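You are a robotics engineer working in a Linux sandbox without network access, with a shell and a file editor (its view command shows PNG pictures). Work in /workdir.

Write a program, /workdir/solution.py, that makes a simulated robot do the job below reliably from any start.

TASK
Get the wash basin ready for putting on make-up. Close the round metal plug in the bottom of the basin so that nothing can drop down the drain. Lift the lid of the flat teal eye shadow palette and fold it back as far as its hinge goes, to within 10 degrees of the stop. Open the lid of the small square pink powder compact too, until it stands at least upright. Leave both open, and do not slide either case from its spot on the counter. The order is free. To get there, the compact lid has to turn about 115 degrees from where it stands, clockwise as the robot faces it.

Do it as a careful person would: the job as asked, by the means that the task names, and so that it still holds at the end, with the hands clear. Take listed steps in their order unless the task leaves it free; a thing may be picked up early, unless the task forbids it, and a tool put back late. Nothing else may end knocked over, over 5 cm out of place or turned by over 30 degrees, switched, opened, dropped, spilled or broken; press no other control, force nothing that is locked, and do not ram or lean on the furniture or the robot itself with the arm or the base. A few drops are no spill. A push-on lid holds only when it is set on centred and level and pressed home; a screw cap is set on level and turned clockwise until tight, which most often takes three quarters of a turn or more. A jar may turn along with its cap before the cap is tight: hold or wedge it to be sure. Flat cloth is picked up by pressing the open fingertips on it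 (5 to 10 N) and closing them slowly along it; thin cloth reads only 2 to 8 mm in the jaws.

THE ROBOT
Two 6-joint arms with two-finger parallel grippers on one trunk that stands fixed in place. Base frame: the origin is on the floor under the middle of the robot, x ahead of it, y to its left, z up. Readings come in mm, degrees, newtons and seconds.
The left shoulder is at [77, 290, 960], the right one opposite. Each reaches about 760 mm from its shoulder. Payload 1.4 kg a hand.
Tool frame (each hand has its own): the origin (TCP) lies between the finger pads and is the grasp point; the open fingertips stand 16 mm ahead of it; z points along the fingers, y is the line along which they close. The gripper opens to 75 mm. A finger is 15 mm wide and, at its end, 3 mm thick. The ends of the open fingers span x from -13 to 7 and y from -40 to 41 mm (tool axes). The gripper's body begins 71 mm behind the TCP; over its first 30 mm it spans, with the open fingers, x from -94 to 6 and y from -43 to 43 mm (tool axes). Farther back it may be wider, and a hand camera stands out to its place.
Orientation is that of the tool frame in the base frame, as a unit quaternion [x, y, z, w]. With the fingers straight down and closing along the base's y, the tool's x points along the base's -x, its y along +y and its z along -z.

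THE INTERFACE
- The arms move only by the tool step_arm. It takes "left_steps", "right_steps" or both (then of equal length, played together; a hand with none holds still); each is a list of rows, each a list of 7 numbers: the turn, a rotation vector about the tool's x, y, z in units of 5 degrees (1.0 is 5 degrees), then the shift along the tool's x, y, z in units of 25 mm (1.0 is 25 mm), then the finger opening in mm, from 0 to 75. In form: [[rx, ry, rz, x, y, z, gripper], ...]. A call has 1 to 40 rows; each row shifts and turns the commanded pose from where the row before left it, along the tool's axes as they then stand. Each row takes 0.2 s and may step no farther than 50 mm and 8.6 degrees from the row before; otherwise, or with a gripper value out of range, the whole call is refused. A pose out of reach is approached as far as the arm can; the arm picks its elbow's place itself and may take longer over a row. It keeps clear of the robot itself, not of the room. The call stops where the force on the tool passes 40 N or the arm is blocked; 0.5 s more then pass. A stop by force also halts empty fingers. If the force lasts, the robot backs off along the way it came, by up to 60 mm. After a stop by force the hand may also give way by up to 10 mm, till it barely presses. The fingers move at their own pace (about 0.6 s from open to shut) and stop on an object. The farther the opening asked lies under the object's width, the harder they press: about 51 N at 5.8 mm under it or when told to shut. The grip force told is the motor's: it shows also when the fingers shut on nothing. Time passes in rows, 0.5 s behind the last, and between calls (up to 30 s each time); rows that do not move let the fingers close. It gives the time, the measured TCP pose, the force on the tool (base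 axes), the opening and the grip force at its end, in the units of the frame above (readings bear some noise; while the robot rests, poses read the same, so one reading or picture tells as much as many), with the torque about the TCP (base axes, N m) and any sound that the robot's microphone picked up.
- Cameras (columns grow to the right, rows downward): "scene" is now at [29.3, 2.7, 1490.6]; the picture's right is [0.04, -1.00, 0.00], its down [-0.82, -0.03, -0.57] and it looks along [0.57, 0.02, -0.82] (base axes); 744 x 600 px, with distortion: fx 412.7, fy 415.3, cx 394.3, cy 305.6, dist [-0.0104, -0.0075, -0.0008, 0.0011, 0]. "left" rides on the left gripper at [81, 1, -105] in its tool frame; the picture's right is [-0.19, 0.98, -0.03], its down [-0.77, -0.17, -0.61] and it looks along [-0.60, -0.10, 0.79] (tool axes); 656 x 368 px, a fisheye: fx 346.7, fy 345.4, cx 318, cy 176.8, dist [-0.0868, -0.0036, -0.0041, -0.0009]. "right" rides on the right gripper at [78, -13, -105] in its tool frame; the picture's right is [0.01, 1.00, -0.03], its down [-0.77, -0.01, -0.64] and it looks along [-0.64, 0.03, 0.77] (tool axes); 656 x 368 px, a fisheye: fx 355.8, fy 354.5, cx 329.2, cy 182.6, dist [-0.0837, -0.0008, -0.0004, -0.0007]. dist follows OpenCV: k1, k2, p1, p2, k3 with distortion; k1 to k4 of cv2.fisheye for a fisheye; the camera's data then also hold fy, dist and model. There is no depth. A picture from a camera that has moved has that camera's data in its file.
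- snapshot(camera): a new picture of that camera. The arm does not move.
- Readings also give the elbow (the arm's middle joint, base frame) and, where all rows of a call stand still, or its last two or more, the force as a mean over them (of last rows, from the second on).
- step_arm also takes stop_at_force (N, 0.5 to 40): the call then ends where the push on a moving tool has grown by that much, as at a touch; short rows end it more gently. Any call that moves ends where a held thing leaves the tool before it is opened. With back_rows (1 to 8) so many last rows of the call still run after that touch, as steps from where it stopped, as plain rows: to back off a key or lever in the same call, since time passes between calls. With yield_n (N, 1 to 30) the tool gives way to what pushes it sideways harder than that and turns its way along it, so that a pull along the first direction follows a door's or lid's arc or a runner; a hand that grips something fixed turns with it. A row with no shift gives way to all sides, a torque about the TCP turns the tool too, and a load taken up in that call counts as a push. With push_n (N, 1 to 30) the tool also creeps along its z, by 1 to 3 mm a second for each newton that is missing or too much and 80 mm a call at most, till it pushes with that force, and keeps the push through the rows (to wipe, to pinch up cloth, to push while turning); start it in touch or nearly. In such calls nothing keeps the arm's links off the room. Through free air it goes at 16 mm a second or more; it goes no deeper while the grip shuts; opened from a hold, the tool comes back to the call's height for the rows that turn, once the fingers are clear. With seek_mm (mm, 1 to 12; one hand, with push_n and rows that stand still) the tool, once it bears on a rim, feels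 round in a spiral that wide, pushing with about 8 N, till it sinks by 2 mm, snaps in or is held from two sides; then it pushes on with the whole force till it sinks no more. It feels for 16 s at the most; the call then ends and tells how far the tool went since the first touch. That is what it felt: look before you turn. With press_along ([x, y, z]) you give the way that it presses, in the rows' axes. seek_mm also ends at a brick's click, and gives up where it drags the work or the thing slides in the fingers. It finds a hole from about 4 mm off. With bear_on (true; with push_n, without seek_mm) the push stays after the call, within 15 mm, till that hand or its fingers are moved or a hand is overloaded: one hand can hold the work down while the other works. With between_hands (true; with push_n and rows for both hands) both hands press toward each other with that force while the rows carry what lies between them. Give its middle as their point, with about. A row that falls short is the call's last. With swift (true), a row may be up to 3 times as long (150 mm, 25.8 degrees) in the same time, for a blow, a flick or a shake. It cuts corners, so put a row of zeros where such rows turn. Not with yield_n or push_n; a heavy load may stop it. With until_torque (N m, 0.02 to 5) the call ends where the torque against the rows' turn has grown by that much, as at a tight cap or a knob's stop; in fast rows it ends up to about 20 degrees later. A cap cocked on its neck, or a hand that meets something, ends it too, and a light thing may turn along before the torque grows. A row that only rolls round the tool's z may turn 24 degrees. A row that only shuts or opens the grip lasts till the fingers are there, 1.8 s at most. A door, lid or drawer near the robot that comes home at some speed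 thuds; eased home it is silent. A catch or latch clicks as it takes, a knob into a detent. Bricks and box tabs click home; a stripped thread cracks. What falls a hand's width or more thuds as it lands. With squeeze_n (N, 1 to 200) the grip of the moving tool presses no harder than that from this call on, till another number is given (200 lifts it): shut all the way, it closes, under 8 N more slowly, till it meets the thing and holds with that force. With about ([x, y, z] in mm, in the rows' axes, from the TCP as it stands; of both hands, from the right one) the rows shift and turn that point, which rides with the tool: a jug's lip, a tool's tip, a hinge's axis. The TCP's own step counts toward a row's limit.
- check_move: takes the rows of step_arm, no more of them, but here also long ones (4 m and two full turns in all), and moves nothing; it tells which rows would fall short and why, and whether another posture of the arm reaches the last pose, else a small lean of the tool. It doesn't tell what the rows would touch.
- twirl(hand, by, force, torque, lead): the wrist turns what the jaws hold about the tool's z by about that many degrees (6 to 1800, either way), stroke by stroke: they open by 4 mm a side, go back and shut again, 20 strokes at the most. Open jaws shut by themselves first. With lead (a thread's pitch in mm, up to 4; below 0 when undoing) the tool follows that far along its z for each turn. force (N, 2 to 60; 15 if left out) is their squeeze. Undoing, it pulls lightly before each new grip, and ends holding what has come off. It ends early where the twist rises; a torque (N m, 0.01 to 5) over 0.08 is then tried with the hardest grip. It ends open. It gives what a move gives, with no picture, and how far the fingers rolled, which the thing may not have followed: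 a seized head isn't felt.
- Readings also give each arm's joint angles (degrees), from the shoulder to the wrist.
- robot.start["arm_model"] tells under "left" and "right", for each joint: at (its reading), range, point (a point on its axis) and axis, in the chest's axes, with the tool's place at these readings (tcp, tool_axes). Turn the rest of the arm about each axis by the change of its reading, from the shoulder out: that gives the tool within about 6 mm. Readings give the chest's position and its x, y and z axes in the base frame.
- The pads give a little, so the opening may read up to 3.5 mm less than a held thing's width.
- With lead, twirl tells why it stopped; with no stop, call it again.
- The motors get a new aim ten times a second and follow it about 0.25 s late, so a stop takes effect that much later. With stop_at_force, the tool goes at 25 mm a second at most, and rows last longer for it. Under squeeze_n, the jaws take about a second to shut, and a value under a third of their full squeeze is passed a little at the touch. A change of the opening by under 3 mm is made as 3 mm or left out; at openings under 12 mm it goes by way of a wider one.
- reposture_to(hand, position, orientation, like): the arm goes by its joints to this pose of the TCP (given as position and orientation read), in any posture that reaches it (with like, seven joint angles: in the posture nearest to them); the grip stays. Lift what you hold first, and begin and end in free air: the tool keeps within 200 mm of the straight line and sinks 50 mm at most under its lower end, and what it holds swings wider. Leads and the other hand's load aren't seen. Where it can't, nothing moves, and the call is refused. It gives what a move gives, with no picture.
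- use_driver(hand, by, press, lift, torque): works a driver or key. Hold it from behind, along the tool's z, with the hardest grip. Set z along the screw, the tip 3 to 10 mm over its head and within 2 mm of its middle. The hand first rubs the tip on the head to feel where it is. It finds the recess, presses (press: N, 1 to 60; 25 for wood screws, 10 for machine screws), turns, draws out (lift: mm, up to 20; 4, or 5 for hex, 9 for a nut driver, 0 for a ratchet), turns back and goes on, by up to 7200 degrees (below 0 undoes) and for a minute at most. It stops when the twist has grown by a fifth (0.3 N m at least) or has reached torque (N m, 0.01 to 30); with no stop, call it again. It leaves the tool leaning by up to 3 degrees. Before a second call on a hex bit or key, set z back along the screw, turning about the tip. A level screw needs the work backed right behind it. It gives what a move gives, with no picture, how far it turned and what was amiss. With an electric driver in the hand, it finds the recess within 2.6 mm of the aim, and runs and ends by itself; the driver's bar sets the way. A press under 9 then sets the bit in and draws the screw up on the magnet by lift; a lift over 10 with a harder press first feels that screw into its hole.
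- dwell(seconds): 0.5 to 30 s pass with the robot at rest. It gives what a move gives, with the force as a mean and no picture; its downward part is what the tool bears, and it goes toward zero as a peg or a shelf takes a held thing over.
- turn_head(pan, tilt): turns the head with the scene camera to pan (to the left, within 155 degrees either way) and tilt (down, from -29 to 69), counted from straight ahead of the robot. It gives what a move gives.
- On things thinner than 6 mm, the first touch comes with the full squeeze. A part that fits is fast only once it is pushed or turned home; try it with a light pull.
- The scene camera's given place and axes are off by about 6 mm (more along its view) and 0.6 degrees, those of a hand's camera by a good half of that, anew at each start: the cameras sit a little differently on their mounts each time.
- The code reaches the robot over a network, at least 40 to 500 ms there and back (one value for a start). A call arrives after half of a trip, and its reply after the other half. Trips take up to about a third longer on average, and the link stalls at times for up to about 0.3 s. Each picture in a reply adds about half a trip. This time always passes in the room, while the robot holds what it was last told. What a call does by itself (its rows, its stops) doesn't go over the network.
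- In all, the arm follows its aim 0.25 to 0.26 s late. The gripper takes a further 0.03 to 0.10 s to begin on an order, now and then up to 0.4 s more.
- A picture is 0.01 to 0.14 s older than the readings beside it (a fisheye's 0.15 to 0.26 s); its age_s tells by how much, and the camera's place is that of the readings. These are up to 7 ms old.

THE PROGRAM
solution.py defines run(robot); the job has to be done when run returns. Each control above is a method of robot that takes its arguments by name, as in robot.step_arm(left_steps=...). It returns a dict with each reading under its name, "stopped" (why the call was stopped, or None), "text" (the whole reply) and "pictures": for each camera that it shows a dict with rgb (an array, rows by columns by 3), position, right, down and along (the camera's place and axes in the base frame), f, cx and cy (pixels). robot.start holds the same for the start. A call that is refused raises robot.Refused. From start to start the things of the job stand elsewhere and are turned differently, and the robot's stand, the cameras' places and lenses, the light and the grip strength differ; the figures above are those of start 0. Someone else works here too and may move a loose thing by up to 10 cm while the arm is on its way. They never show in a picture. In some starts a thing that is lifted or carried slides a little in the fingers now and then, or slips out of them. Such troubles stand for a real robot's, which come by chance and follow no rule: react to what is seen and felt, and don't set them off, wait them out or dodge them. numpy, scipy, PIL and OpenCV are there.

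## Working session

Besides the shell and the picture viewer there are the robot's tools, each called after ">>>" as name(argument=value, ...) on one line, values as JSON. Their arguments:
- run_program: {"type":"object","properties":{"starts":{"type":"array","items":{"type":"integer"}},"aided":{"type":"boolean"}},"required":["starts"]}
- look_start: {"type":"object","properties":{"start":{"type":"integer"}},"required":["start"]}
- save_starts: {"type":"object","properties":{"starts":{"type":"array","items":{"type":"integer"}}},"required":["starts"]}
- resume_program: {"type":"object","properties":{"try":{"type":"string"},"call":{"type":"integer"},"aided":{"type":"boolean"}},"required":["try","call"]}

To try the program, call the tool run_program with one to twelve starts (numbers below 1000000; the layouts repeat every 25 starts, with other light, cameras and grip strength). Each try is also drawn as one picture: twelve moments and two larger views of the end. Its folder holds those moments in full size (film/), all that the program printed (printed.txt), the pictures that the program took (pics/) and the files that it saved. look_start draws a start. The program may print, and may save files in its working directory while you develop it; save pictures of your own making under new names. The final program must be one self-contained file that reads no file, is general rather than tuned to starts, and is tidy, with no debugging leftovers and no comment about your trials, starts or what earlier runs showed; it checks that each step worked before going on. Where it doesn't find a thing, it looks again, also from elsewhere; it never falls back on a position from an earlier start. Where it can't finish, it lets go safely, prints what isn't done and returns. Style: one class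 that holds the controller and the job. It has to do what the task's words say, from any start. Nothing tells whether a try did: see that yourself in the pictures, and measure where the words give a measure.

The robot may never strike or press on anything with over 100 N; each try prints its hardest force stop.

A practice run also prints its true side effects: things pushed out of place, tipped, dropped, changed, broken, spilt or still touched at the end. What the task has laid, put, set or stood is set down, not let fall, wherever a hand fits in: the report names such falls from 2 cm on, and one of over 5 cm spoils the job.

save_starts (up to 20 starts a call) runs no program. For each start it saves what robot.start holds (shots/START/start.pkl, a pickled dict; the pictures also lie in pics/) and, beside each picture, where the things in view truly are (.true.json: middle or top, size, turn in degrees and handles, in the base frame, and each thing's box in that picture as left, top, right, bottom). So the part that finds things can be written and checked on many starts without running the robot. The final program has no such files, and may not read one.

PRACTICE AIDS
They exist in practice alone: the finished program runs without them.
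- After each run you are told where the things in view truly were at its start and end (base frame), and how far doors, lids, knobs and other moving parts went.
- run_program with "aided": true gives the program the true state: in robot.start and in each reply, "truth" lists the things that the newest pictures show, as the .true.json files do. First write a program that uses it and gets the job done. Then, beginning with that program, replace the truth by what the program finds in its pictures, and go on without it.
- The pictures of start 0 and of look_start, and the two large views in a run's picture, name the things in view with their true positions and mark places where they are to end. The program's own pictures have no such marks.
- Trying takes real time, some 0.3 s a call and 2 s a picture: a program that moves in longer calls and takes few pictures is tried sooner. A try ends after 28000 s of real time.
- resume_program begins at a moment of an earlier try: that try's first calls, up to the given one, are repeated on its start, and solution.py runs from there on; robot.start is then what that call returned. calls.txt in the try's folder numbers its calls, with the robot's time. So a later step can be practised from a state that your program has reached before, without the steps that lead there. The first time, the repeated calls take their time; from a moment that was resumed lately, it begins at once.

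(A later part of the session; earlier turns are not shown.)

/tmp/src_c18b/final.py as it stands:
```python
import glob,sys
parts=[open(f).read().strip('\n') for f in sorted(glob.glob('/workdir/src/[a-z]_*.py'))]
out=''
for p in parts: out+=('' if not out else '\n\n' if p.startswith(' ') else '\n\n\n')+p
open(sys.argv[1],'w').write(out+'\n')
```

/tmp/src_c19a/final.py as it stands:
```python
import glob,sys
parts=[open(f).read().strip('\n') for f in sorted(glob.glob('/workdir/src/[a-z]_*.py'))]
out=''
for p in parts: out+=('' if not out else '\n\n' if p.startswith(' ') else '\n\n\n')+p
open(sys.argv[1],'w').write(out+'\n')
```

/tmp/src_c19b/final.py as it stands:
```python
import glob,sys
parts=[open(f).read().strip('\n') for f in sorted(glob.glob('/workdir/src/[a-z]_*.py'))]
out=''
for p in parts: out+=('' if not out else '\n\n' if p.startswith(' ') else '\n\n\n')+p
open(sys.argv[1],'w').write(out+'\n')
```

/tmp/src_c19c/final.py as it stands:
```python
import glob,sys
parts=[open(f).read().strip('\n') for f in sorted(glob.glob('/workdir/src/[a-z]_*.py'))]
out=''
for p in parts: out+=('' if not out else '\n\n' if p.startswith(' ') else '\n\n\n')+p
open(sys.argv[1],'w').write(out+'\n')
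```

```bash
cd /workdir && sed -n 960,1380p solution.py
```

```text
    def viewpoints(self, hand, target, distance=230):
        """Postures from which the hand's camera sees a point, the best first."""
        found = []
        choices = product(range(0, 360, 20), (40, 50, 60, 70), (-60, -30, 0, 30, 60), (0, 60))
        for azimuth, elevation, roll, more in choices:
            sight = spin(2, np.radians(azimuth)) @ spin(1, np.radians(elevation)) @ X
            rotation = axes(sight, -Z) @ spin(2, np.radians(roll)) @ spin(1, np.radians(45))
            posture = joints_for(hand, pose(target - (distance + more) * sight - rotation @ EYE, rotation))
            if self.slack(posture) > 6 and (gap := self.clearance(hand, posture)) > 35:
                found.append((0.15 * (abs(roll) + more) + 0.05 * abs(posture[5]) - elevation - min(gap, 60), posture))
        return [posture for _, posture in sorted(found, key=lambda item: item[0])]

    def tip_spheres(self, hand, posture):
        """Centres and radii of spheres that cover the fingers and what they hold."""
        balls = np.vstack([FINGER_SPHERES] + ([case_spheres(self.held[hand])] if hand in self.held else []))
        return apply(chain(hand, posture)[0], balls[:, :3]), balls[:, 3]

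    def route(self, hand, goal):
        """Postures that lead to a goal, by a detour where the room or the other arm is in the way."""
        def parts(side, posture):
            return [np.concatenate(both) for both in zip(self.spheres(side, posture), self.tip_spheres(side, posture))]

        def margins(posture):
            centres, radii = self.tip_spheres(hand, posture)
            free = (np.minimum(self.room_gap(centres), centres[:, 2] - self.room[2, 3] - 70) - radii).min()
            upright = (chain(hand, posture)[0] @ held.frame)[2, 2] if held and held.grip.part == "faces" else 1
            apart = sphere_gap(parts(hand, posture), other)
            return self.clearance(hand, posture), free, apart, 40 + 50 * upright, outreach(hand, posture) - 40

        def risk(stations):
            gaps = np.array([margins(q) for a, b in zip(stations, stations[1:]) for q in np.linspace(a, b, 10)])
            strides = np.repeat(np.abs(np.diff(stations, axis=0)).max(1), 10) / 9
            gone = np.cumsum(strides * (np.arange(len(gaps)) % 10 > 0))[:, None]
            wanted = np.minimum(np.minimum(gaps[0] + 0.5 * gone, gaps[-1] + 0.5 * (gone[-1] - gone)), 40)
            return (wanted - gaps).max()

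        held, other = self.held.get(hand), parts(OTHER[hand], self.joints(OTHER[hand]))
        best, least = np.linspace(self.joints(hand), goal, 4), np.inf
        for attempt in range(250):
            trial = best.copy()
            if attempt:
                size, scatter = self.chance.uniform(), self.chance.normal(0, 14, (2, 6))
                trial[1:3] += size * (scatter + self.chance.uniform(0, 0.4) * (PARKED - best[1:3]))
                trial[1:3] = np.clip(trial[1:3], JOINT_RANGE[:, 0] + [14, 14, 25, 14, 14, 14], JOINT_RANGE[:, 1] - 14)
            cost = risk(trial)
            if cost < least - 1:
                best, least = trial, cost
            if least < 4:
                break
        return best[1:]

    def travel(self, hand, goal):
        for _ in range(3):
            if self.joints(hand)[2] < STRAIGHT_ELBOW + 5:
                self.bend_elbow(hand)
            if np.abs(goal - self.joints(hand)).max() < 2:
                return
            reason = self.follow({hand: self.sweep(hand, *self.route(hand, goal))})
            if reason and "force" in reason:
                break
            if not reason:
                # In free air a large lag can only mean that the aim on record has drifted from the robot's own.
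                lead = np.clip(self.lag(hand), -MOST_LEAD / 2, MOST_LEAD / 2)
                self.aim[hand] = chain(hand, self.joints(hand) + lead)[0]
                return
        raise RuntimeError(f"the {hand} arm was stopped on its way")

    # ---- finding things

    def spot(self, kind):
        """Finds a shut case with the head's camera, turning the head and the arms aside if need be."""
        for attempt, pan in enumerate((None, 15, 45, -15)):
            if pan is not None:
                self.state.update(self.robot.turn_head(pan=pan, tilt=52))
            if attempt > 1:
                self.follow({hand: self.sweep(hand, PARKED - [0, 0, 8 * attempt, 0, 0, 0]) for hand in HANDS})
            view = self.look("scene")
            case = spot_case(view, kind, USUAL_COUNTER_HEIGHT)
            if case is not None:
                return changed(case, tab=tab_evidence(view, case))
        raise RuntimeError(f"the {kind} is nowhere to be seen")

    def spot_again(self, case):
        """Finds the shut palette after it has turned by less than a right angle."""
        found = self.spot(case.kind)
        return changed(found, frame=found.frame @ turn(Z, 180 * (found.frame[:3, 1] @ case.frame[:3, 1] < 0)))

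    def survey(self):
        """Sets the room's frame: over the plug on the counter's level, x toward the taps."""
        self.calibrate()
        palette, compact = (self.spot(kind).frame[:3, 3] for kind in CASE_SIZE)
        view = self.first_view = self.seen
        plug, clearness = spot_plug(view, (palette + compact) / 2 - PLUG_DEPTH * Z, 230)
        if clearness < 0.025:
            raise RuntimeError("the plug is nowhere to be seen")
        heading = edge_heading(view, plug + PLUG_DEPTH * Z)
        turns = [spin(2, heading + quarter * np.pi / 2) for quarter in range(4)]
        self.room = pose(plug + PLUG_DEPTH * Z, max(turns, key=lambda r: r[:, 1] @ (palette - compact)))
        self.bottle_front = max(20, apply(inverse(self.room), compact)[0] + 55)

    def calibrate(self):
        """Raises the hands and finds how their cameras sit, from the fingertips against changing backgrounds."""
        views = {hand: [] for hand in HANDS}
        for swing in (60, 45, 30, 15, 0):
            roll = (0.5, -0.5, 0)[self.tries_left] * swing
            self.follow({hand: self.sweep(hand, PARKED + [0, 0, 0, swing, 0, roll]) for hand in HANDS})
            for hand in HANDS:
                views[hand].append(self.look(hand))
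        for hand, (*others, view) in views.items():
            light = np.percentile([each.rgb.max(-1) for each in (*others, view)], 75, axis=0)
            given = inverse(self.tool(hand)) @ view.camera
            found = fit_mount(view, light, given)
            if np.linalg.norm(twist(inverse(given) @ found)) > 0.7:
                raise RuntimeError(f"the {hand} camera doesn't make out its fingertips")
            self.mount[hand] = found

    def track(self, name, case, spread, least=0.18, any_lid=False):
        """The case as a new picture shows it; the columns of spread are the changes that are to be expected."""
        view = self.look(name)
        rough = match_case(view, case, spread, any_lid) if case.lid or any_lid or spread.max() > 5 else case
        fit = fit_case(view, rough, np.clip(spread, -5, 5), (5, 3, 3) if rough.lid else (12, 6, 4, 3))
        if fit.support < 0.7 and rough is case:
            other = fit_case(view, match_case(view, case, 2 * spread), spread, (8, 4, 3))
            fit = other if other.miss < fit.miss - 0.15 else fit
        if fit.support < least:
            raise RuntimeError(f"the {name} camera has lost the {case.kind}")
        return fit

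    @staticmethod
    def nearer_hand(case):
        return min(HANDS, key=lambda hand: np.linalg.norm(case.frame[:3, 3] - shoulder(hand)))

    def inspect(self, kind):
        """Finds a case and, from close by, the side that bears its tab."""
        case = self.spot(kind)
        centre = apply(case.frame, LID_TOP * Z)
        hand = self.nearer_hand(case)
        postures, tab = self.viewpoints(hand, centre), case.tab
        for _ in range(4):
            if not postures:
                break
            self.travel(hand, postures[0])
            close = self.track(hand, case, FAR, least=0.5)
            tab = tab + tab_evidence(self.seen, close)
            if np.diff(np.sort(tab))[-1] > 0.12:
                break
            eyes = [apply(chain(hand, q)[0], EYE) for q in postures]
            postures = [q for q, eye in zip(postures, eyes) if np.linalg.norm(eye - eyes[0]) > 50]
        self.travel(hand, PARKED)
        if np.linalg.norm(self.spot(kind).frame[:3, 3] - case.frame[:3, 3]) > 5:
            raise RuntimeError(f"the {kind} has been moved")
        return changed(case, frame=case.frame @ turn(Z, 90 * np.argmax(tab)))

    def off_wall(self, case):
        """The case shifted by as little as its lid needs to fold back beside the wall."""
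        lid = apply(lid_swing(case, STOP), rounded_box(*CASE_SIZE[case.kind], HINGE_HEIGHT, LID_TOP) * case.scale)
        excess = max(0, apply(inverse(self.room) @ case.frame, lid)[:, 1].max() - SIDE_WALL)
        return changed(case, frame=pose(-excess * self.room[:3, 1]) @ case.frame)

    def from_above(self, case):
        """The case where the head's camera sees it on the counter, with the arms out of the way."""
        for hand in HANDS:
            self.travel(hand, PARKED)
        return self.track("scene", case, ON_COUNTER, least=0.15, any_lid=True)

    # ---- gripping a case

    @staticmethod
    def lifting_grips(case):
        if case.kind == "compact":
            choices = [(0, 0, X), (0, 0, Y)]
        else:
            end = CASE_SIZE[case.kind][0] * case.scale / 2 - 10
            choices = product([side * x for x in (30, 42, end) for side in (-1, 1)], (-8, -4, 0, 4, 8), [Y])
        grips = []
        for (x, roll, across), lean, side, deepest in product(choices, range(-60, 61, 4), (1, -1), (12, 9)):
            depth = deepest + abs(lean) / 20 - 1.1 * abs(roll)
            if depth > 5:
                grip = edge_grip(case, x, lean, side, depth, roll=roll, across=across)
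                grips.append(changed(grip, cost=grip.cost + 0.5 * abs(roll) + 14 - depth))
        return grips

    def corner_grips(self, case):
        """Pinches on a corner that hangs over the bowl. Their ways end where the lower finger is still sure of room."""
        corners, grips = np.array(list(product((-1, 1), (-1, 1), [0]))), []
        for choice in product(corners, (9, 13, 17, 21, 25), range(-60, 61, 10), (4, 8, 12, 16), (1, -1)):
            grip = corner_grip(case, *choice)
            tip = apply(inverse(self.room) @ case.frame, grip.under)
            inside = 200 * (1 - np.linalg.norm((tip[:2] - BOWL_MIDDLE) / BOWL_RIM))
            if inside > 0:
                grip.way.append(pose(np.clip(16 - inside, 0, choice[1] - 6) * grip.normal) @ grip.frame)
                grips.append(changed(grip, cost=grip.cost + 2 * max(0, 15 - inside)))
        return grips

    @staticmethod
    def lid_places(case):
        end = CASE_SIZE[case.kind][0] * case.scale / 2 - 12
        places = (0,) if case.kind == "compact" else (0, -end / 2, end / 2, -end, end)
        return product(places, range(-70, 71, 5), (1, -1))

    def setting_grips(self, case):
        """Pinches on the lid's faces for setting the case down, each with the lid at some angle to the counter."""
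        upright = 6 if case.kind == "compact" else 25
        stances = {130: 28, STOP + TIPPED: 0, 103: upright, 88: 30, 75: 32, 62: 35, 53: 38, 45: 45}  # angle: cost
        grips = [face_grip(case, *place, stance) for place in self.lid_places(case) for stance in stances]
        return [changed(grip, cost=grip.cost + stances[grip.lid],
                        later=[standing(changed(case, lid=grip.lid), grip.lid, max(0, STOP - grip.lid)) @ grip.frame])
                for grip in grips]

    def folding_grips(self, case):
        places = [place for place in self.lid_places(case) if abs(place[0]) < 35]
        pushes = product(places, (6, 12, 18, 26, 34)) if case.kind == "palette" else ()
        spreads = product(places, (33, 38, 44, 50, 56, 63, 70))
        return [lid_spread(case, *way) for way in spreads] + [lid_push(case, *way) for way in pushes]

    @staticmethod
    def passing_grips(held, up):
        """Pinches on the lid (up = 1) or on the base of a held case that keep clear of the holder's fingers."""
        def pinch(x, lean, side):
            grip = edge_grip(held, x, lean, side, depth, up, roll)
            return changed(grip, cost=grip.cost + 3 * max(0, 9 - finger_gap(grip.frame, inverse(held.frame))))

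        if up < 0:
            places, depth, roll = (-18, 18, -21, 21), 8 * held.scale, 0.7
        else:
            places, depth, roll = ((-22, 22, -34, 34), 6.5, 2) if held.kind == "palette" else ((0,), 7, -2)
        return [min((pinch(x, lean, side) for x in places), key=lambda grip: grip.cost)
                for lean, side in product((-34, -17, 17, 34), (1, -1))]

    def best_grip(self, frame, grips, hands=HANDS):
        """The hand and the grip that suit a case in this pose best; without any, the score is minus infinity."""
        best = SimpleNamespace(score=-np.inf)
        for grip, hand in product(sorted(grips, key=lambda grip: grip.cost), hands):
            postures = [joints_for(hand, frame @ tool) for tool in (grip.frame, *grip.later[-1:])]
            slack = min(self.slack(q) for q in postures)
            score = min(slack, 25) - 2 * max(0, 14 - slack) - grip.cost
            if slack > 3 and score > best.score:
                gap = min(self.clearance(hand, q) for q in (*postures, joints_for(hand, frame @ grip.way[0])))
                score -= max(0, 35 - gap) + 5 * max(0, 19 - gap)
                in_reach = (self.slack(joints_for(hand, frame @ tool)) > 2 for tool in grip.way)
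                if gap > 0 and score > best.score and all(in_reach):
                    best = changed(grip, hand=hand, score=score)
        return best

    def approach(self, case, grip, any_lid=False):
        """Follows a grip's way in, steering by the hand's camera. Returns the case as last seen."""
        def placed(tool):
            swing = case.lid * (case.lid > NEARLY_SHUT) - grip.lid if grip.part in ("lid", "faces") else 0
            return case.frame @ lid_swing(case, swing) @ tool

        def missing(tool):
            return apply(inverse(placed(tool)) @ self.tool(hand), TIP) - TIP

        if grip.score == -np.inf:
            raise RuntimeError(f"the {case.kind} is out of the fingers' reach")
        hand, planned, tight = grip.hand, case, grip.span * case.scale > TIGHT
        self.opening[hand] = 75.0
        start = inverse(case.frame) @ self.aside(hand, case.frame @ stand_off(case, grip))
        self.travel(hand, self.posture(hand, case.frame @ start))
        case = self.track(hand, case, FAR, least=0.25 if case.lid else 0.4, any_lid=any_lid)
        self.held = {holder: with_lid(held, case.lid) for holder, held in self.held.items()}
        if self.held and abs(case.lid - grip.lid) > 20:
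            raise RuntimeError("the lid doesn't stand as expected")
        self.homes.setdefault(case.kind, planned)
        if tight:
            self.open_wide(hand)
        self.opening[hand] = grip.opening
        outward = grip.normal @ grip.frame[:3, :3]
        self.exits[hand] = outward + unit(EYE - TIP)
        for share in (0.2, 0.65) if grip.rise > 10 else (0, 0.3, 0.65):
            self.settle(hand, placed((1 - share) * start + share * grip.way[0]), tries=2, within=4, mm=15)
            case = self.track(hand, case, AT_REST)
        self.untouched = self.seen, case
        resting, way, index, again = case, [*grip.way, grip.way[-1]], 0, False
        for _ in range(len(way) + 13):
            target = placed(way[index])
            along = unit(np.cross(target[:3, 1], target[:3, :3] @ outward))
            target[:3, 3] += along * np.clip((apply(self.tool(hand), TIP) - apply(target, TIP)) @ along, -1, 1)
            self.settle(hand, target, tries=3, mm=4)
            case = self.track(hand, case, NEAR if tight and self.held else AT_REST, least=0 if index else 0.18)
            if tight and not self.held and np.hypot(*twist(inverse(resting.frame) @ case.frame)[:2]) > 8:
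                raise RuntimeError(f"the {case.kind} tips under the fingers")
            if tight and index >= len(way) - 2 and missing(way[index]) @ outward > 2.5:
                self.press_on(hand, case.frame[:3, :3] @ grip.normal * (-6 if self.held else -8))
                case = self.track(hand, case, NEAR, least=0)
            miss = missing(way[index])
            caught = grip.span > 0 and miss @ outward > 5.5 and not (tight and 2 < index < len(way) - 2)
            if caught and again:
                index, again = 0, False
            else:
                again = caught or (not again and index == 0 and np.linalg.norm(miss * [1, 2, 1]) > 6)
                index += not again
            if index >= len(way) - (np.linalg.norm(miss) < 3):
                return case
        if tight and self.by_corner():  # more pushing would work the case out of the holder's pinch
            self.give_up(f"the wide open jaws don't go over the {case.kind}")
        raise RuntimeError(f"the {hand} fingers don't get round the {case.kind}")

    def seize_corner(self, case, grip):
        """Slides on as far as the bowl lets, pinches, and rises until the case lies flat between the jaws."""
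        self.settle(grip.hand, case.frame @ grip.frame, tries=1, mm=2, stop_at_force=18)
        self.at_corner = self.tool(grip.hand)
        self.grip(grip.hand, 0, squeeze_n=20)
        held, _ = clamped(changed(case, frame=inverse(self.tool(grip.hand)) @ case.frame, grip=grip), 0)
        self.move(grip.hand, pose(30 * Z) @ self.aim[grip.hand], mm=5)
        return changed(case, frame=self.tool(grip.hand) @ held.frame)

    def pinch(self, grip, width, out=0):
        """Shuts the jaws gently on about this width, after drawing them out by so much. Returns the width felt."""
        if out:
            self.grip(grip.hand, grip.opening)
            self.settle(grip.hand, self.tool(grip.hand) @ pose(out * unit(self.exits[grip.hand])), tries=2, mm=4)
        return self.grip(grip.hand, max(0, width - 9), squeeze_n=20) + 0.4

    def gauge(self, case, grip):
        """Feels for the depth at which the jaws have the case's full width. Returns the case in its true size."""
        expected, measured = grip.span * case.scale, bool(self.held) and not self.by_corner()
        width, on_edges = self.pinch(grip, expected), grip.part in ("lid", "base")
        if grip.part == "faces" and 0 < width - expected < 10:  # a lid that is askew yields only to the full squeeze
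            width = self.grip(grip.hand, 0, squeeze_n=200)
        if width < expected - 6 and grip.part != "corner":
            width = self.pinch(grip, expected, -6)
        elif measured and width > expected + 2.5:  # on the other hand's fingers
            width = self.pinch(grip, expected, 4)
        elif measured and on_edges and width < expected - 1.5:  # either on the rim, or the case is smaller and nearer
            out = np.linalg.norm(EYE - TIP) * (1 - width / expected)
            if abs(self.pinch(grip, expected, out) - width) < 1:
                expected, measured = width, False
            else:
                width = self.pinch(grip, expected, -out - 3)
        if abs(width - expected) > 2.5 + 0.04 * expected * (not measured):
            raise RuntimeError(f"the {grip.hand} hand has missed the {case.kind}")
        return rescaled(self.seen, case, width / grip.span) if on_edges and not measured else case

    def seize(self, case, grip):
        case, hand = self.gauge(case, grip), grip.hand
        width = self.grip(hand, 0, squeeze_n=200)
        if width < grip.span * case.scale / 2:
            raise RuntimeError(f"the {hand} fingers have slipped off the {case.kind}")
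        self.held[hand] = changed(case, frame=inverse(self.tool(hand)) @ case.frame, grip=grip, width=width)
        return self.review(hand)

    def take(self, case, grip, any_lid=False):
        """Pinches the case. Returns where it stood before it was touched, as this arm reads it."""
        case = self.approach(case, grip, any_lid)
        held = self.seize(self.seize_corner(case, grip) if grip.part == "corner" else case, grip)
        return rescaled(*self.untouched, held.scale).frame

    def review(self, hand, swing=3):
        """Looks how the case lies in the hand. Only a hand on the lid's faces sees how far it is open."""
        held = self.held[hand]
        if held.grip.part == "corner":  # the camera sees only the case's edge
            return held
        if held.grip.part == "faces":
            self.held[hand], spread = clamped(held, swing)
            case = self.track(hand, self.carried(hand), spread, least=0)
        else:
            case = changed(self.track(hand, self.carried(hand), NEAR, least=0), lid=held.lid)
        if case.support > 0.3:
            self.held[hand] = changed(case, frame=inverse(self.tool(hand)) @ case.frame)
        return self.held[hand]

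    def by_corner(self):
        return any(held.grip.part == "corner" for held in self.held.values())

    def carried(self, hand):
        return changed(self.held[hand], frame=self.tool(hand) @ self.held[hand].frame)

    def release(self, hand):
        """Lets go of what the hand holds, if anything, and draws the fingers away from the work."""
        self.grip(hand, self.held.pop(hand).grip.opening if hand in self.held else 75)
        self.withdraw(hand)

    def withdraw(self, hand):
        if hand in self.exits:
            self.glide(hand, self.aside(hand, self.aim[hand] @ pose(70 * unit(self.exits.pop(hand)))))

    def lift(self, hand, height=40):
        start, aim = self.tool(hand), self.aim[hand]
        self.glide(hand, pose(50 * Z) @ aim, mm=5)
        if self.tool(hand)[2, 3] < start[2, 3] + 12:
            self.move(hand, aim)
            self.release(hand)
            raise RuntimeError("the case doesn't come off the counter")
        self.glide(hand, self.aside(hand, pose((height - 30) * Z) @ self.aim[hand] @ pose(-20 * Z)))

    def set_down(self, hand, spot, stance):
        """Stands the case on a spot, front edge first and its lid at this angle to the counter, and lets go."""
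        def over(height, droop=0):
            return pose(height * Z) @ spot @ standing(held, stance, droop) @ inverse(held.frame)

        def excess(target):
            return (apply(self.tool(hand), pivot) - apply(target, pivot))[2]

        held = self.held[hand]
        above = over(42, max(0, held.lid - stance)) @ pose(30 * unit(EYE - TIP))
        self.travel(hand, self.posture(hand, self.aside(hand, above)))
        held = self.review(hand, swing=12 + (STOP - held.lid) / 3)
        pivot, droop = apply(held.frame, hinge(held)), max(0, held.lid - stance)
        self.settle(hand, over(14, droop), pivot)
        arc = [(2, angle) for angle in np.arange(droop, 6, -9)]
        for check in (held.grip.part == "faces", False):
            for height, angle in arc + [(-3, 0), (-9, 0), (-15, 0)]:
                self.settle(hand, over(height, angle), pivot, tries=1, mm=2)
                if excess(over(height, angle)) > (5.5 if angle else 3.5) and angle < 35:
                    break
            error = self.misplacement(held, stance) if check else np.zeros(6)
            if np.linalg.norm(error) < 8:
                break
            spot, arc = pose(max(0, excess(over(0))) * Z) @ spot @ nudge(0.9 * error), []
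            self.settle(hand, over(8), pivot, tries=2, mm=3)
        self.lids[held.kind] = min(stance, held.lid, STOP)
        self.release(hand)

    def put_back(self, hand):
        """Undoes a lift by the corner: the far end comes down first, then the corner sinks in the slack jaws."""
        self.travel(hand, self.posture(hand, self.aside(hand, pose(90 * Z) @ self.at_corner)))
        self.settle(hand, pose(50 * Z) @ self.at_corner)
        self.settle(hand, pose(15 * Z) @ self.at_corner, tries=1, mm=3)
        self.grip(hand, self.held[hand].width + 6)
```

```bash
cd /workdir && sed -n 1380,1830p solution.py
```

```text
        self.grip(hand, self.held[hand].width + 6)
        self.settle(hand, self.at_corner, tries=1, mm=2, stop_at_force=18)
        self.grip(hand, self.held.pop(hand).grip.opening)
        inward = unit(self.at_corner[:3, 2] * [1, 1, 0])
        for back, down in ((4, 6), (35, 8)):  # keeps the lower finger from dragging the case along
            self.settle(hand, pose(-back * inward - down * Z) @ self.at_corner, tries=1, mm=3)
        self.withdraw(hand)

    def misplacement(self, held, stance):
        """The shift and turn that would bring a case, still held but down, to its spot, if the head can see it."""
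        home = self.off_wall(self.homes[held.kind])
        frame = home.frame @ lid_swing(home, max(0, stance - held.lid))
        case = self.track("scene", changed(home, frame=frame, lid=min(stance, held.lid)), ON_COUNTER, least=0)
        error = inverse(case.frame) @ frame
        return np.r_[error[:3, 3], twist(error)] * [1, 1, 0, 0, 0, 1] * (case.support > 0.4)

    # ---- working with both hands

    def meeting(self, holder, held, grips, swing):
        """The other hand's best grip on a held case, with the posture in which the holder offers it."""
        hand = OTHER[holder]
        now = np.r_[self.joints(holder), self.joints(hand)]

        def stations(grip):
            hold, half = inverse(held.frame), lid_swing(held, swing / 2)
            away = pose(35 * grip.normal) @ grip.frame @ pose(35 * unit(EYE - TIP))
            return [(hold, grip.frame), (inverse(half) @ hold, half @ grip.frame),
                    (hold, stand_off(held, grip)), (inverse(half) @ hold, half @ away)]

        def merit(frame, index, floor):
            score = -grips[index].cost - from_box(frame[:3, 3], [320, -150, 980], [450, 150, 1200])
            score -= 60 * (held.lid > 30) * max(0, -0.1 - (frame @ turn(X, -swing / 2))[2, 2])
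            postures, ease = [], 30
            for side, tool in zip((holder, hand) * 4, np.concatenate(tools[index])):
                q = joints_for(side, frame @ tool)
                ease = min(ease, self.slack(q), 82 - abs(q[4] - 90), 165 - q[2])
                postures.append((side, q))
                if score + 1.5 * ease < floor:
                    return -np.inf
            score += 1.5 * ease - 0.02 * np.abs(np.r_[postures[0][1], postures[1][1]] - now).sum()
            if score > floor:
                gap = min(sphere_gap(self.spheres(*a), self.spheres(*b)) for a, b in zip(postures[::2], postures[1::2]))
                score += min(0, gap - 25) + min(0, *(self.clearance(*item) - 50 for item in postures))
            return score

        tools, found = [stations(grip) for grip in grips], [(-100, pose(), 0)] * 4
        for rotation in Rotation.random(2500, self.chance).as_matrix():
            frame = pose(self.chance.uniform([330, -120, 990], [440, 120, 1180]), rotation)
            found += [(merit(frame, index, found[3][0]), frame, index) for index in range(len(grips))]
            found = sorted(found, key=lambda item: -item[0])[:4]
        for size, rank in product(np.linspace(1, 0.2, 150), range(4)):
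            score, frame, index = found[rank]
            frame = nudge(size * self.chance.normal(size=6) * np.repeat([20, 10], 3), frame[:3, 3]) @ frame
            found[rank] = max(found[rank], (merit(frame, index, score), frame, index), key=lambda item: item[0])
        score, frame, index = max(found, key=lambda item: item[0])
        return changed(grips[index], hand=hand, score=score, offer=joints_for(holder, frame @ inverse(held.frame)))

    def base_grips(self, held, setting):
        """Pinches on the base, the dearer the worse the other hand can reach the lid's faces later on."""
        grips, faces = self.passing_grips(held, -1), [face_grip(held, *setting.place, AJAR)]
        for grip in grips:
            ajar = changed(held, frame=inverse(grip.frame), lid=AJAR)
            grip.cost += max(0, 20 - self.meeting(OTHER[setting.hand], ajar, faces, STOP - AJAR).score)
        return grips

    def join(self, holder, grips, swing=0, any_lid=False):
        """The free hand takes one of these grips on the case that the holder has."""
        grip = self.meeting(holder, self.held[holder], grips, swing)
        if grip.score + grip.cost < -15:
            raise RuntimeError("the hands find no place to meet")
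        self.travel(grip.hand, PARKED)
        self.travel(holder, grip.offer)
        self.review(holder)
        self.take(self.carried(holder), grip, any_lid)

    def unfold(self, upper, angle):
        """Turns the lid, which the upper hand holds, and the base apart until they stand at this angle."""
        paths, half = {}, (angle - self.held[upper].lid) / 2
        for hand, held in self.held.items():
            swings = np.linspace(0, half if hand == upper else -half, 20)
            paths[hand] = [self.aim[hand] @ held.frame @ lid_swing(held, swing) @ inverse(held.frame)
                           for swing in swings]
        if self.follow(paths):
            raise RuntimeError("the hands were stopped while turning the lid")
        self.held = {hand: with_lid(held, angle) for hand, held in self.held.items()}

    def free_lid(self, lower, out):
        """Takes the base anew, square and so much less deep, since fingers that reach up to the lid keep it shut."""
        case, grip = self.carried(lower), self.held.pop(lower).grip
        self.grip(lower, grip.opening)
        case = self.track(lower, case, AT_REST, least=0)
        self.settle(lower, case.frame @ pose(out * grip.normal) @ grip.frame, tries=3, mm=4)
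        self.seize(self.track(lower, case, AT_REST, least=0), grip)

    def next_hold(self, setting, troubles):
        """Gives the base to the lower hand, and turns the lid farther with a new grip of the upper one."""
        upper, lower, unsure = setting.hand, OTHER[setting.hand], troubles > 0
        if lower not in self.held:
            self.release(lower)
            held = self.review(upper)
            self.join(upper, self.base_grips(held, setting), any_lid=unsure and held.grip.part != "corner")
            if deepest_finger(self.held[lower]) > BASE_TOP + 2:
                self.free_lid(lower, 0)
        self.release(upper)
        held = self.review(lower)
        if held.lid < 35:
            self.join(lower, self.passing_grips(held, 1), AJAR - held.lid, unsure)
            if troubles > 1 and not self.held[upper].lid:
                self.free_lid(lower, 1.5)
            self.unfold(upper, AJAR)
            for squeeze in (6, 200):  # seats the base anew, so that no strain is left to shut the lid
                self.grip(lower, 0, squeeze_n=squeeze)
        else:
            self.join(lower, [face_grip(held, *setting.place, held.lid)], STOP - held.lid, unsure)
            self.unfold(upper, STOP - 2)

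    def open_in_hands(self, setting):
        """Opens the lifted case between the hands, until the one that is to set it down carries it by the lid."""
        upper, troubles = setting.hand, 0
        for _ in range(18):
            try:
                self.next_hold(setting, troubles)
                troubles = 0
            except RuntimeError as trouble:
                troubles += 1
                if troubles > 7 or not self.held:
                    raise
                print(f"Trying again, as {trouble}.")
            if upper in self.held and self.held[upper].grip.part == "faces":
                self.release(OTHER[upper])
                return self.travel(OTHER[upper], PARKED)
        raise RuntimeError("the hands don't get the lid open")

    # ---- the plug

    def pointing_worth(self, hand, rotation, point, floor=-np.inf):
        """How well a turn of the tool suits pressing down on the plug, which this arm reads at the point given."""
        lean, slant = np.degrees(np.arccos([-rotation[2, 2], rotation[2] @ unit(EYE - TIP)]))
        score = -0.4 * lean - 0.6 * slant
        if score + 95 < floor:
            return -np.inf
        shifts = (ORIGIN, 40 * Z, 20 * Z - 70 * rotation[:, 2])
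        postures = [joints_for(hand, pose(point - rotation @ TIP + shift, rotation)) for shift in shifts]
        slack = min(self.slack(q) for q in postures)
        if slack < 3:
            return -np.inf
        gap = min(self.clearance(hand, q, point + PLUG_DEPTH * Z - self.room[:3, 3]) for q in postures)
        score -= 30 * sum(side == hand and np.linalg.norm(twist(rotation @ used.T)) < 40 for side, used in self.pointed)
        return score + 1.5 * min(slack, 35) + min(gap, 40) + 2 * min(0, gap - 30) + 5 * min(0, gap - 15)

    def pointing(self, points):
        """The hand and the turn of its tool that suit pressing down best; each arm reads the point differently."""
        best = (-np.inf, None, None)
        for lean, hand, azimuth, roll in product(range(15, 61, 5), HANDS, range(-90, 91, 15), range(-180, 180, 10)):
            rotation = spin(2, np.radians(azimuth)) @ spin(1, np.radians(180 - lean)) @ spin(2, np.radians(roll))
            worth = self.pointing_worth(hand, rotation, points[hand], best[0])
            best = max(best, (worth, hand, rotation), key=lambda item: item[0])
        if best[1] is None:
            raise RuntimeError("the plug is out of reach")
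        return best[1:]

    def sight_plug(self, hand, rotation, centre):
        """Brings the shut fingers over the plug and returns its middle; its seeming size tells how far off it is."""
        self.travel(OTHER[hand], PARKED)
        self.opening[hand] = 0.0
        for height, back in ((50, 90), (20, 70)):
            self.travel(hand, self.posture(hand, pose(centre + height * Z, rotation) @ pose(-back * Z - TIP)))
            view = self.look(hand)
            plug = fit_plug(view, spot_plug(view, centre, 70)[0])
            if plug.clearness < 0.55:  # glare washes out the plug's colour, but not its rings
                plug = fit_plug(view, centre)
            if plug.clearness < 0.55:
                self.pointed.append((hand, rotation))
                raise RuntimeError(f"the {hand} camera doesn't make out the plug")
            eye = view.camera[:3, 3]
            centre = eye + (plug.centre - eye) / plug.scale ** 0.4
        return centre

    def face_plug(self, centres):
        """Sights the plug, noting where the arm reads it. Returns the hand and its pose for pressing."""
        def worth(tilt):
            return self.pointing_worth(hand, tilt @ rotation, centres[hand]) - 2 * np.linalg.norm(twist(tilt))

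        tilts = Rotation.from_rotvec(list(product(range(-8, 9, 2), repeat=3)), degrees=True).as_matrix()
        for _ in range(4):
            hand, rotation = self.pointing(centres)
            centres[hand] = self.sight_plug(hand, rotation, centres[hand])
            best = max(tilts, key=worth)
            if worth(best) > -np.inf:
                self.pointed.append((hand, rotation))
                return hand, pose(centres[hand], best @ rotation) @ pose(-TIP)
        raise RuntimeError("the plug is out of reach")

    def press_down(self, hand, target, force):
        """Lowers the fingertips over a pose until they touch, presses and lifts them."""
        self.settle(hand, pose(40 * Z) @ target, tries=3)
        for height in range(24, -41, -8):
            self.settle(hand, pose(height * Z) @ target, tries=1, mm=4)
            if apply(self.tool(hand), TIP)[2] > apply(target, TIP)[2] + height + 11:
                break
        self.move(hand, *[self.loaded(hand, self.tool(hand), -force * Z)] * 2, mm=5)
        self.move(hand, self.tool(hand), pose(45 * Z) @ self.tool(hand), mm=12)

    def close_plug(self):
        """Presses on the plug with shut fingertips until the head's camera sees that it has gone all the way down."""
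        centre = self.room[:3, 3] - PLUG_DEPTH * Z
        centres = dict.fromkeys(HANDS, centre)
        for force, enough in ((7, PLUG_TRAVEL), (12, PLUG_TRAVEL - 1), (18, PLUG_TRAVEL - 1.5)):
            hand, target = self.face_plug(centres)
            self.press_down(hand, target, force)
            self.move(hand, self.aside(hand, self.aim[hand] @ pose(-80 * Z)))
            self.travel(hand, PARKED)
            if cap_drop(self.first_view, self.look("scene"), centre + PLUG_TRAVEL * Z) >= enough:
                return
        raise RuntimeError("the plug doesn't go all the way down")

    # ---- turning the palette

    def pushing_rotations(self, case, step):
        """Turns of the tool, in the base frame, with the fingers slanting down toward a case."""
        angles = list(product(range(-30, 31, step), range(120, 161, 4), range(-90, 91, 15)))
        toward = axes(Z, case.frame[:3, 3] - shoulder(self.nearer_hand(case)))
        return toward @ Rotation.from_euler("ZYZ", angles, degrees=True).as_matrix()

    def turning_plan(self, case, spot, degrees, ease):
        """The cost and the first of up to three pushes that turn the palette by an angle and keep it on its spot."""
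        def stray(before, frame):
            left = apply(inverse(self.room) @ frame, corners)[:, 1]
            out, way = np.linalg.norm(frame[:2, 3] - [spot[:2], before[:2, 3]], axis=1)
            crowding = max(0, left.max() - SIDE_WALL) + 2 * max(0, BOWL_SIDE + 30 - left.mean())
            return 0.2 * way + max(0, out - 18) ** 2 / 8 + crowding

        def risk(push):  # instead of turning, the palette may slide along with the fingers and into the bowl
            slid = apply(inverse(self.room) @ case.frame, apply(push.motion, push.point) - push.point)
            return 4 * max(0, BOWL_SIDE + 22 - slid[1])

        corners = np.r_[CASE_SIZE[case.kind], 0] * case.scale / 2 * list(product((-1, 1), (-1, 1), [0]))
        away = unit((spot - shoulder(self.nearer_hand(case)))[:2])
        angles = [angle for angle in np.linspace(0, degrees, 7) if abs(angle) >= 10]
        pushes, plans = [push for angle in angles for push in rim_pushes(case, angle)], []
        for push, point in product(pushes, self.slipped):
            push.cost += 30 * (np.linalg.norm(push.point - point) < 8)
        for plan in (plan for count in (1, 2, 3) for plan in product(pushes, repeat=count)):
            if abs(sum(push.degrees for push in plan) - degrees) < 0.1:
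                frames = list(accumulate([case.frame] + [push.motion for push in plan], np.matmul))
                offset = frames[-1][:2, 3] - spot[:2]
                cost = risk(plan[0]) + sum(map(stray, frames, frames[1:])) + sum(push.cost for push in plan)
                plans.append((cost + 0.4 * np.linalg.norm(offset) + max(0, offset @ away), plan, frames))
        best = (np.inf, None)
        for cost, plan, frames in sorted(plans, key=lambda item: item[0]):
            for push, *ends in zip(plan, frames, frames[1:]):
                for frame in ends:
                    if cost < min(best[0], 120):
                        place, side = apply(frame, push.point)[:2], frame[:2, :3] @ push.outward
                        cost += 0.4 * max(0, 15 - ease(*(place / 8).round() * 8, *(side * 2.5).round()))
            if cost < min(best[0], 120):
                best = cost, plan[0]
        return best

    def shove(self, case, angles):
        """Makes the first push toward the easiest of these turns. Returns the palette and the turn's sense."""
        @cache
        def ease(x, y, *side):
            poke = SimpleNamespace(point=LID_TOP * Z, outward=unit([*side, 0]), pivot=ORIGIN, degrees=0)
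            grips = side_pushes(poke, self.pushing_rotations(case, 30))
            return self.best_grip(pose([x, y, spot[2]]), grips, [hand]).score

        hand, spot = self.nearer_hand(case), self.homes.get(case.kind, case).frame[:3, 3]
        plans = [self.turning_plan(case, spot, angle, ease) for angle in angles]
        _, push = min(plans, key=lambda plan: plan[0], default=(0, None))
        if push is None:
            return case, 0
        grips = side_pushes(push, case.frame[:3, :3].T @ self.pushing_rotations(case, 15))
        grip = self.best_grip(case.frame, grips, [hand])
        frame = self.approach(case, grip).frame
        for tool in (grip.frame, *grip.later):
            self.settle(hand, frame @ tool, tries=2, within=3, mm=4)
        self.glide(hand, *[pose(height * Z) @ self.tool(hand) for height in (0, 45)], mm=8)
        self.withdraw(hand)
        self.travel(hand, PARKED)
        turned = self.spot_again(case)
        if twist(inverse(case.frame) @ turned.frame)[2] / push.degrees < 0.3:
            self.slipped.append(push.point)
        return turned, np.sign(push.degrees)

    def swivel(self, case):
        """Turns the palette on its spot until the jaws can get across it. Returns it as it then lies."""
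        def score(frame):
            return self.best_grip(frame, grips, [self.nearer_hand(case)]).score

        grips, spot, senses = self.lifting_grips(case), self.homes.get(case.kind, case).frame[:3, 3], (1, -1)
        for count in range(11):
            if not any(senses) or score(case.frame) > -8 - 1.5 * count:
                break
            home = pose(spot, case.frame[:3, :3])
            goals = [max((score(home @ turn(Z, sense * angle)) - angle, sense * (angle + 4))
                         for angle in range(10, 91, 5)) for sense in senses]
            case, *senses = self.shove(case, [angle for worth, angle in goals if worth > -100])
        return case

    def swivel_back(self, kind):
        """Turns a palette that has stayed shut back to the way it lay."""
        case = self.inspect(kind)
        for _ in range(10):
            angle = twist(inverse(case.frame) @ self.homes[kind].frame)[2]
            if abs(angle) < 10:
                return
            case, sense = self.shove(case, [angle])
            if not sense:
                break
        raise RuntimeError("the fingers don't get it round")

    # ---- the job

    def pick_up(self, kind):
        """Lifts a shut case. Returns the grip for setting it down again and its spot as that arm reads it."""
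        case = self.inspect(kind)
        grips = self.lifting_grips(case)
        if kind == "palette" and self.best_grip(case.frame, grips, [self.nearer_hand(case)]).score < -22:
            corners = self.corner_grips(case)
            if self.tries_left and self.best_grip(case.frame, corners, [self.nearer_hand(case)]).score > -40:
                grips = corners
            else:
                case = self.swivel(case)
        home, settings = self.off_wall(self.homes.get(kind, case)).frame, self.setting_grips(case)
        for shift in range(0, 41, 8):  # the head may see the case farther off than it lies
            lifting, setting = max(([self.best_grip(case.frame, grips, [hand]),
                                     self.best_grip(drawn_in(hand, home, shift), settings, [hand])] for hand in HANDS),
                                   key=lambda pair: pair[0].score + pair[1].score)
            if setting.score > -np.inf:
                break
        else:
            raise RuntimeError("no hand could set it down open")
        spot, hand = self.take(case, lifting) @ inverse(case.frame) @ home, lifting.hand
        self.lift(hand)
        spots = [drawn_in(hand, spot, shift) for shift in range(0, 21, 4)]
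        return setting, next((s for s in spots if self.slack(joints_for(hand, s @ setting.later[-1])) > 0), spot)

    def straighten(self, case, grip, error):
        """Lifts the open case by its lid and sets it on its spot anew."""
        self.take(case, grip)
        spot = self.carried(grip.hand).frame @ nudge(0.8 * np.r_[error[:3, 3], twist(error)])
        self.lift(grip.hand, 20 + STOP - case.lid)
        self.review(grip.hand, swing=30)
        self.set_down(grip.hand, spot, case.lid + TIPPED / 2)

    def spread(self, hand, stroke):
        """Parts and shuts the fingers; the lower tip presses down in place while the upper one makes the stroke."""
        start = self.aim[hand]
        for share in np.linspace(0, 1, 7):
            self.opening[hand] = share * np.linalg.norm(stroke)
            self.move(hand, self.loaded(hand, pose(share / 2 * stroke) @ start, -2 * Z), mm=5)
        self.opening[hand] = 0.0
        self.move(hand, *[pose(stroke / 2) @ start] * 3, mm=8)

    def fold_back(self, case):
        """Turns the half-open lid farther back, with the fingers between it and the base."""
        grip = self.best_grip(case.frame, self.folding_grips(case))
        case, hand = self.approach(case, grip), grip.hand
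        if grip.stroke is None:
            for tool in grip.later:
                self.settle(hand, case.frame @ tool, tries=2, within=2, mm=4)
        else:
            self.spread(hand, case.frame[:3, :3] @ grip.stroke)
        self.exits[hand] = unit(EYE - TIP) + 0.7 * lid_swing(case, STOP / 2)[:3, 1] @ grip.frame[:3, :3]
        self.withdraw(hand)
        self.grip(hand, 50)
        self.lids[case.kind] = self.track(hand, with_lid(case, STOP - 2), 1.5 * NEAR, least=0, any_lid=True).lid

    def open_case(self, kind):
        for attempt in range(6):
            if self.lids.get(kind, 0) < NEARLY_SHUT:
                setting, spot = self.pick_up(kind)
                self.open_in_hands(setting)
                self.set_down(setting.hand, spot, setting.lid)
            home = self.off_wall(self.homes[kind])
            case = self.from_above(changed(home, lid=self.lids[kind]))
            error, self.lids[kind] = inverse(case.frame) @ home.frame, case.lid
            astray = max(np.linalg.norm(error[:2, 3]), abs(twist(error)[2]))
            if case.lid < NEARLY_SHUT:
                continue
            grip = self.best_grip(case.frame, [face_grip(case, *place, case.lid) for place in self.lid_places(case)])
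            if astray > 14 + attempt and grip.score > -60 and case.lid > 35:
                self.straighten(case, grip, error)
            elif case.lid < OPEN_ENOUGH[kind]:
                self.fold_back(case)
            elif astray > 22:
                raise RuntimeError("it stands off its spot")
            else:
                return
        raise RuntimeError("it doesn't stay wide open on its spot")

    def lay_down(self, hand):
        """Lays a case that can't be opened on its spot, else in the bowl, in whatever way the hand can."""
        held = self.held[hand]
        if held.grip.part == "corner":
            return self.put_back(hand)
        home = self.homes[held.kind].frame
        bowl = [apply(self.room, [-22, y, 15 - bowl_depth([-22, y])]) for y in (0, -70, -110, -140)]
        places = [home] + [pose(point, home[:3, :3]) for point in bowl]
        tilts, yaws = (0, 180, 60, -60, 120, -120), sorted(range(-180, 180, 15), key=abs)
        for dip, place, tilt, yaw, lean in product((0, 45, -45), places, tilts, yaws, (0, 15, -15)):
            frame = place @ turn(Z, yaw) @ turn(Y, dip) @ turn(X, tilt + lean)
            frame[2, 3] += place[2, 3] + 10 - case_spheres(changed(held, frame=frame))[:, 2].min()
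            postures = [joints_for(hand, pose(height * Z) @ frame @ inverse(held.frame)) for height in (0, 50)]
            if all(self.slack(q) > 6 and self.clearance(hand, q) > 15 for q in postures):
                if place is not home:
                    print(f"Not done: putting the {held.kind} back; its spot is out of reach, so it goes in the bowl.")
                return self.set_down(hand, frame, held.lid)
        raise RuntimeError(f"there is no place to lay the {held.kind} down")

    def clear_hands(self):
        """Lets go and parks the arms. Of two hands that hold a case, the one on the lid lays it down."""
        order = {hand: 1 + (held.grip.part != "base") for hand, held in self.held.items()}
        for hand in sorted(HANDS, key=lambda side: order.get(side, 0)):
            if list(self.held) == [hand]:
                self.lay_down(hand)
            self.release(hand)
            self.travel(hand, PARKED)

    def give_up(self, reason):
        """Ends the present step without further tries."""
        self.tries_left = 0
        raise ValueError(reason)

    def attempt(self, name, step, *arguments):
        """Tries a step up to three times and leaves the hands clear. Tells whether it is done."""
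        self.tries_left = 3
        while self.tries_left:
            self.tries_left -= 1
            try:
                try:
                    step(*arguments)
                finally:
                    self.clear_hands()
                return True
            except Exception as trouble:
                print(f"{'Trying again' if self.tries_left else 'Not done'}: {name}, as {trouble}.")
        return False

    def work(self):
        if self.attempt("finding the plug and the cases, and so the whole job", self.survey):
            self.attempt("closing the plug", self.close_plug)
            for kind in ("compact", "palette"):
                self.attempt(f"opening the {kind}", self.open_case, kind)
            if "palette" in self.homes and self.lids.get("palette", 0) < NEARLY_SHUT:
                self.attempt("putting the shut palette straight", self.swivel_back, "palette")


def run(robot):
    Basin(robot).work()
```

View /workdir/runs/131_start371/film.png

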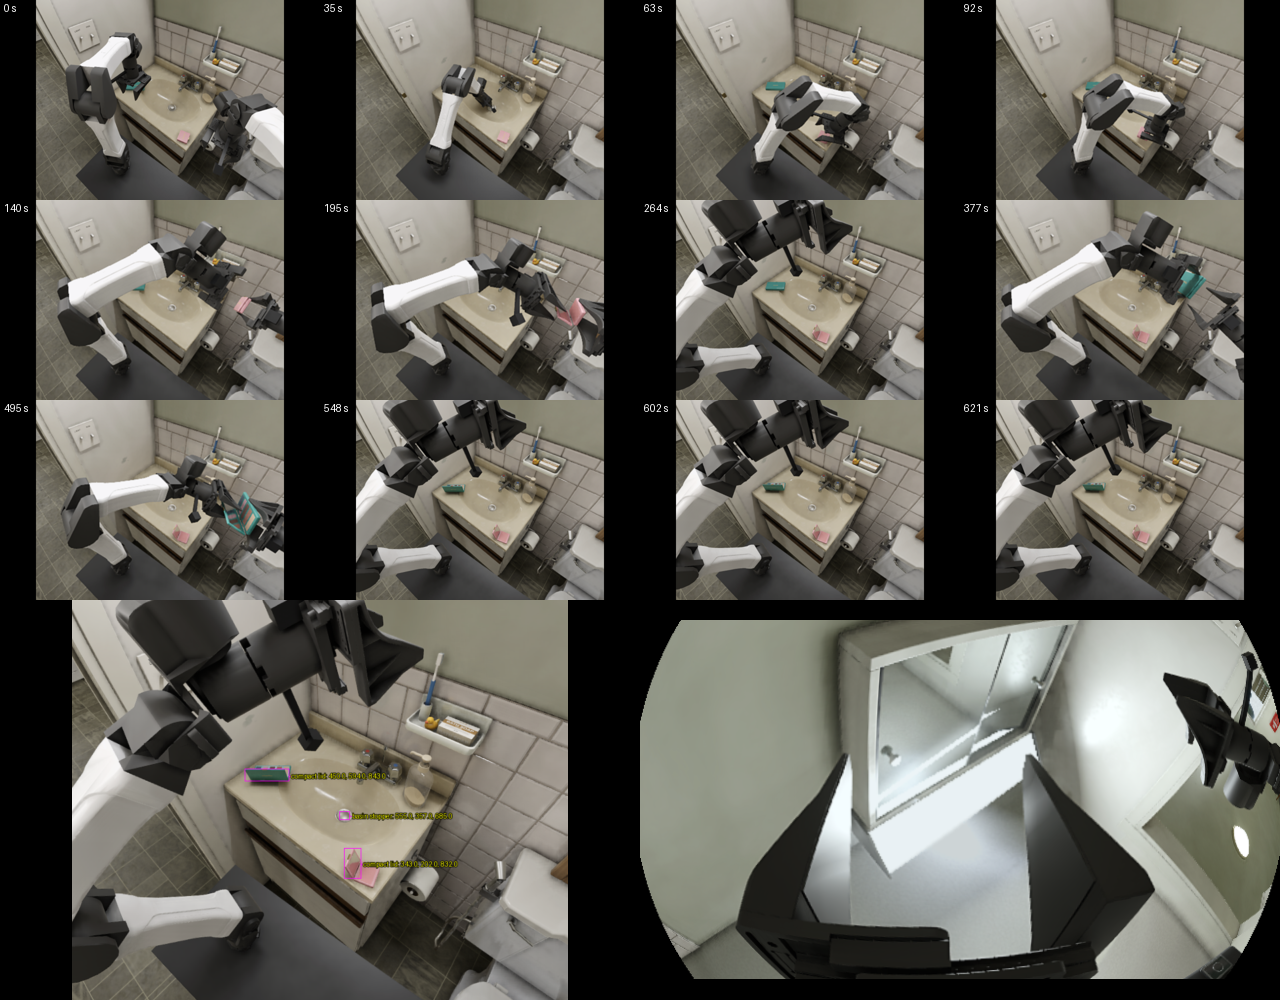

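```bash
cd /workdir && tail -75 runs/131_start371/calls.txt | cut -c1-160; ls runs/131_start371/pics | grep png | tail -30 | tr '\n' ' '; cat /tmp/v.py; cat src/mk; ls src
```

```text
308 487.8 s snapshot
309 490.8 s step_arm
310 492.2 s step_arm
311 493.5 s step_arm
312 493.6 s snapshot
313 495.4 s step_arm
314 496.8 s step_arm
315 498.1 s step_arm
316 498.2 s snapshot
317 500.6 s step_arm
318 502.0 s step_arm
319 503.4 s step_arm
320 503.4 s snapshot
321 507.6 s step_arm
322 508.5 s step_arm
323 508.6 s snapshot
324 513.4 s step_arm
325 514.5 s step_arm
326 516.5 s step_arm
327 522.7 s step_arm
328 527.0 s step_arm
329 527.1 s snapshot
330 530.1 s step_arm
331 531.5 s step_arm
332 532.9 s step_arm
333 535.8 s step_arm
334 537.8 s step_arm
335 537.9 s snapshot
336 539.5 s step_arm
337 541.7 s step_arm
338 547.9 s step_arm
339 547.9 s snapshot
340 554.2 s step_arm
341 554.3 s snapshot
342 556.3 s step_arm
343 556.4 s snapshot
344 558.2 s step_arm
345 558.2 s snapshot
346 560.1 s step_arm
347 560.2 s snapshot
348 563.0 s step_arm
349 564.6 s step_arm
350 565.9 s step_arm
351 566.0 s snapshot
352 568.8 s step_arm
353 570.2 s step_arm
354 570.2 s snapshot
355 574.2 s step_arm
356 575.2 s step_arm
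357 575.2 s snapshot
358 578.3 s step_arm
359 579.4 s step_arm
360 579.5 s snapshot
361 581.0 s step_arm
362 581.0 s snapshot
363 583.9 s step_arm
364 585.3 s step_arm
365 586.6 s step_arm
366 588.0 s step_arm
367 590.4 s step_arm
368 593.8 s step_arm
369 593.8 s snapshot
370 595.2 s step_arm
371 597.2 s step_arm
372 602.0 s step_arm
373 602.1 s snapshot
374 607.2 s step_arm
375 608.5 s step_arm
376 609.5 s step_arm
377 609.5 s snapshot
378 614.1 s step_arm
379 615.1 s step_arm
380 615.1 s snapshot
381 619.9 s step_arm
382 620.9 s step_arm
315_left.png 320_left.png 324_left.png 327_left.png 333_right.png 337_right.png 339_left.png 342_left.png 345_left.png 347_left.png 351_left.png 356_left.png 360_left.png 363_left.png 370_left.png 376_scene.png 380_scene.png 382_left.png 384_left.png 386_left.png 388_left.png 392_left.png 395_left.png 398_left.png 402_left.png 404_left.png 411_scene.png 415_scene.png 419_scene.png 422_scene.png import sys,json,glob,cv2,numpy as np
sys.path.insert(0,'/tmp');import importlib.util
def load(path='/tmp/final.py'):
    sp=importlib.util.spec_from_file_location('S',path);S=importlib.util.module_from_spec(sp);sp.loader.exec_module(S);return S
S=load()
from types import SimpleNamespace as NS
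np.set_printoptions(precision=1,suppress=True,linewidth=200)
def view(p):
    j=json.load(open(p[:-4]+'.json'));rgb=cv2.imread(p)[...,::-1].astype(np.float32)
    u,_,v=np.linalg.svd(np.column_stack([j['right'],j['down'],j['along']]))
    return NS(rgb=rgb,camera=S.pose(j['position'],u@v),matrix=np.array([[j['f'],0,j['cx']],[0,j['fy'],j['cy']],[0,0,1]]),dist=np.array(j['dist'],float),fisheye=j['model']=='fisheye')
import pickle
sys.modules['solution']=S
def state(run,mark):
    L=pickle.load(open('/workdir/runs/%s/log.pkl'%run,'rb'));b=S.Basin.__new__(S.Basin);b.__dict__.update(pickle.loads(L['marks'][mark][1]));return b,L
globals().update({k:v for k,v in vars(S).items() if not k.startswith('__')})
#!/bin/sh
# mk job [run mark]
cd /workdir; python src/final.py /tmp/final.py; cat /tmp/final.py src/dbg.py dev/$1.py > solution.py
[ -n "$2" ] && python - $2 $3 <<'P'
import sys,glob,pickle
d=glob.glob('/workdir/runs/%s*'%sys.argv[1])[0]
t,s=pickle.load(open(d+'/log.pkl','rb'))['marks'][sys.argv[2]]
open('/workdir/solution.py','a').write('\nRESUME=%r\nFROM=%r\n'%(s,sys.argv[2]))
print(d,'call',[l.split()[0] for l in open(d+'/calls.txt') if l.split()[0].isdigit() and abs(float(l.split()[1])-t)<.06])
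P
python dev/lint.py solution.py; exit 0
a_head.py
b_view.py
b_ways.py
c_robot.py
d_job.py
dbg.py
e_case.py
f_plug.py
final.py
g_run.py
mk
```

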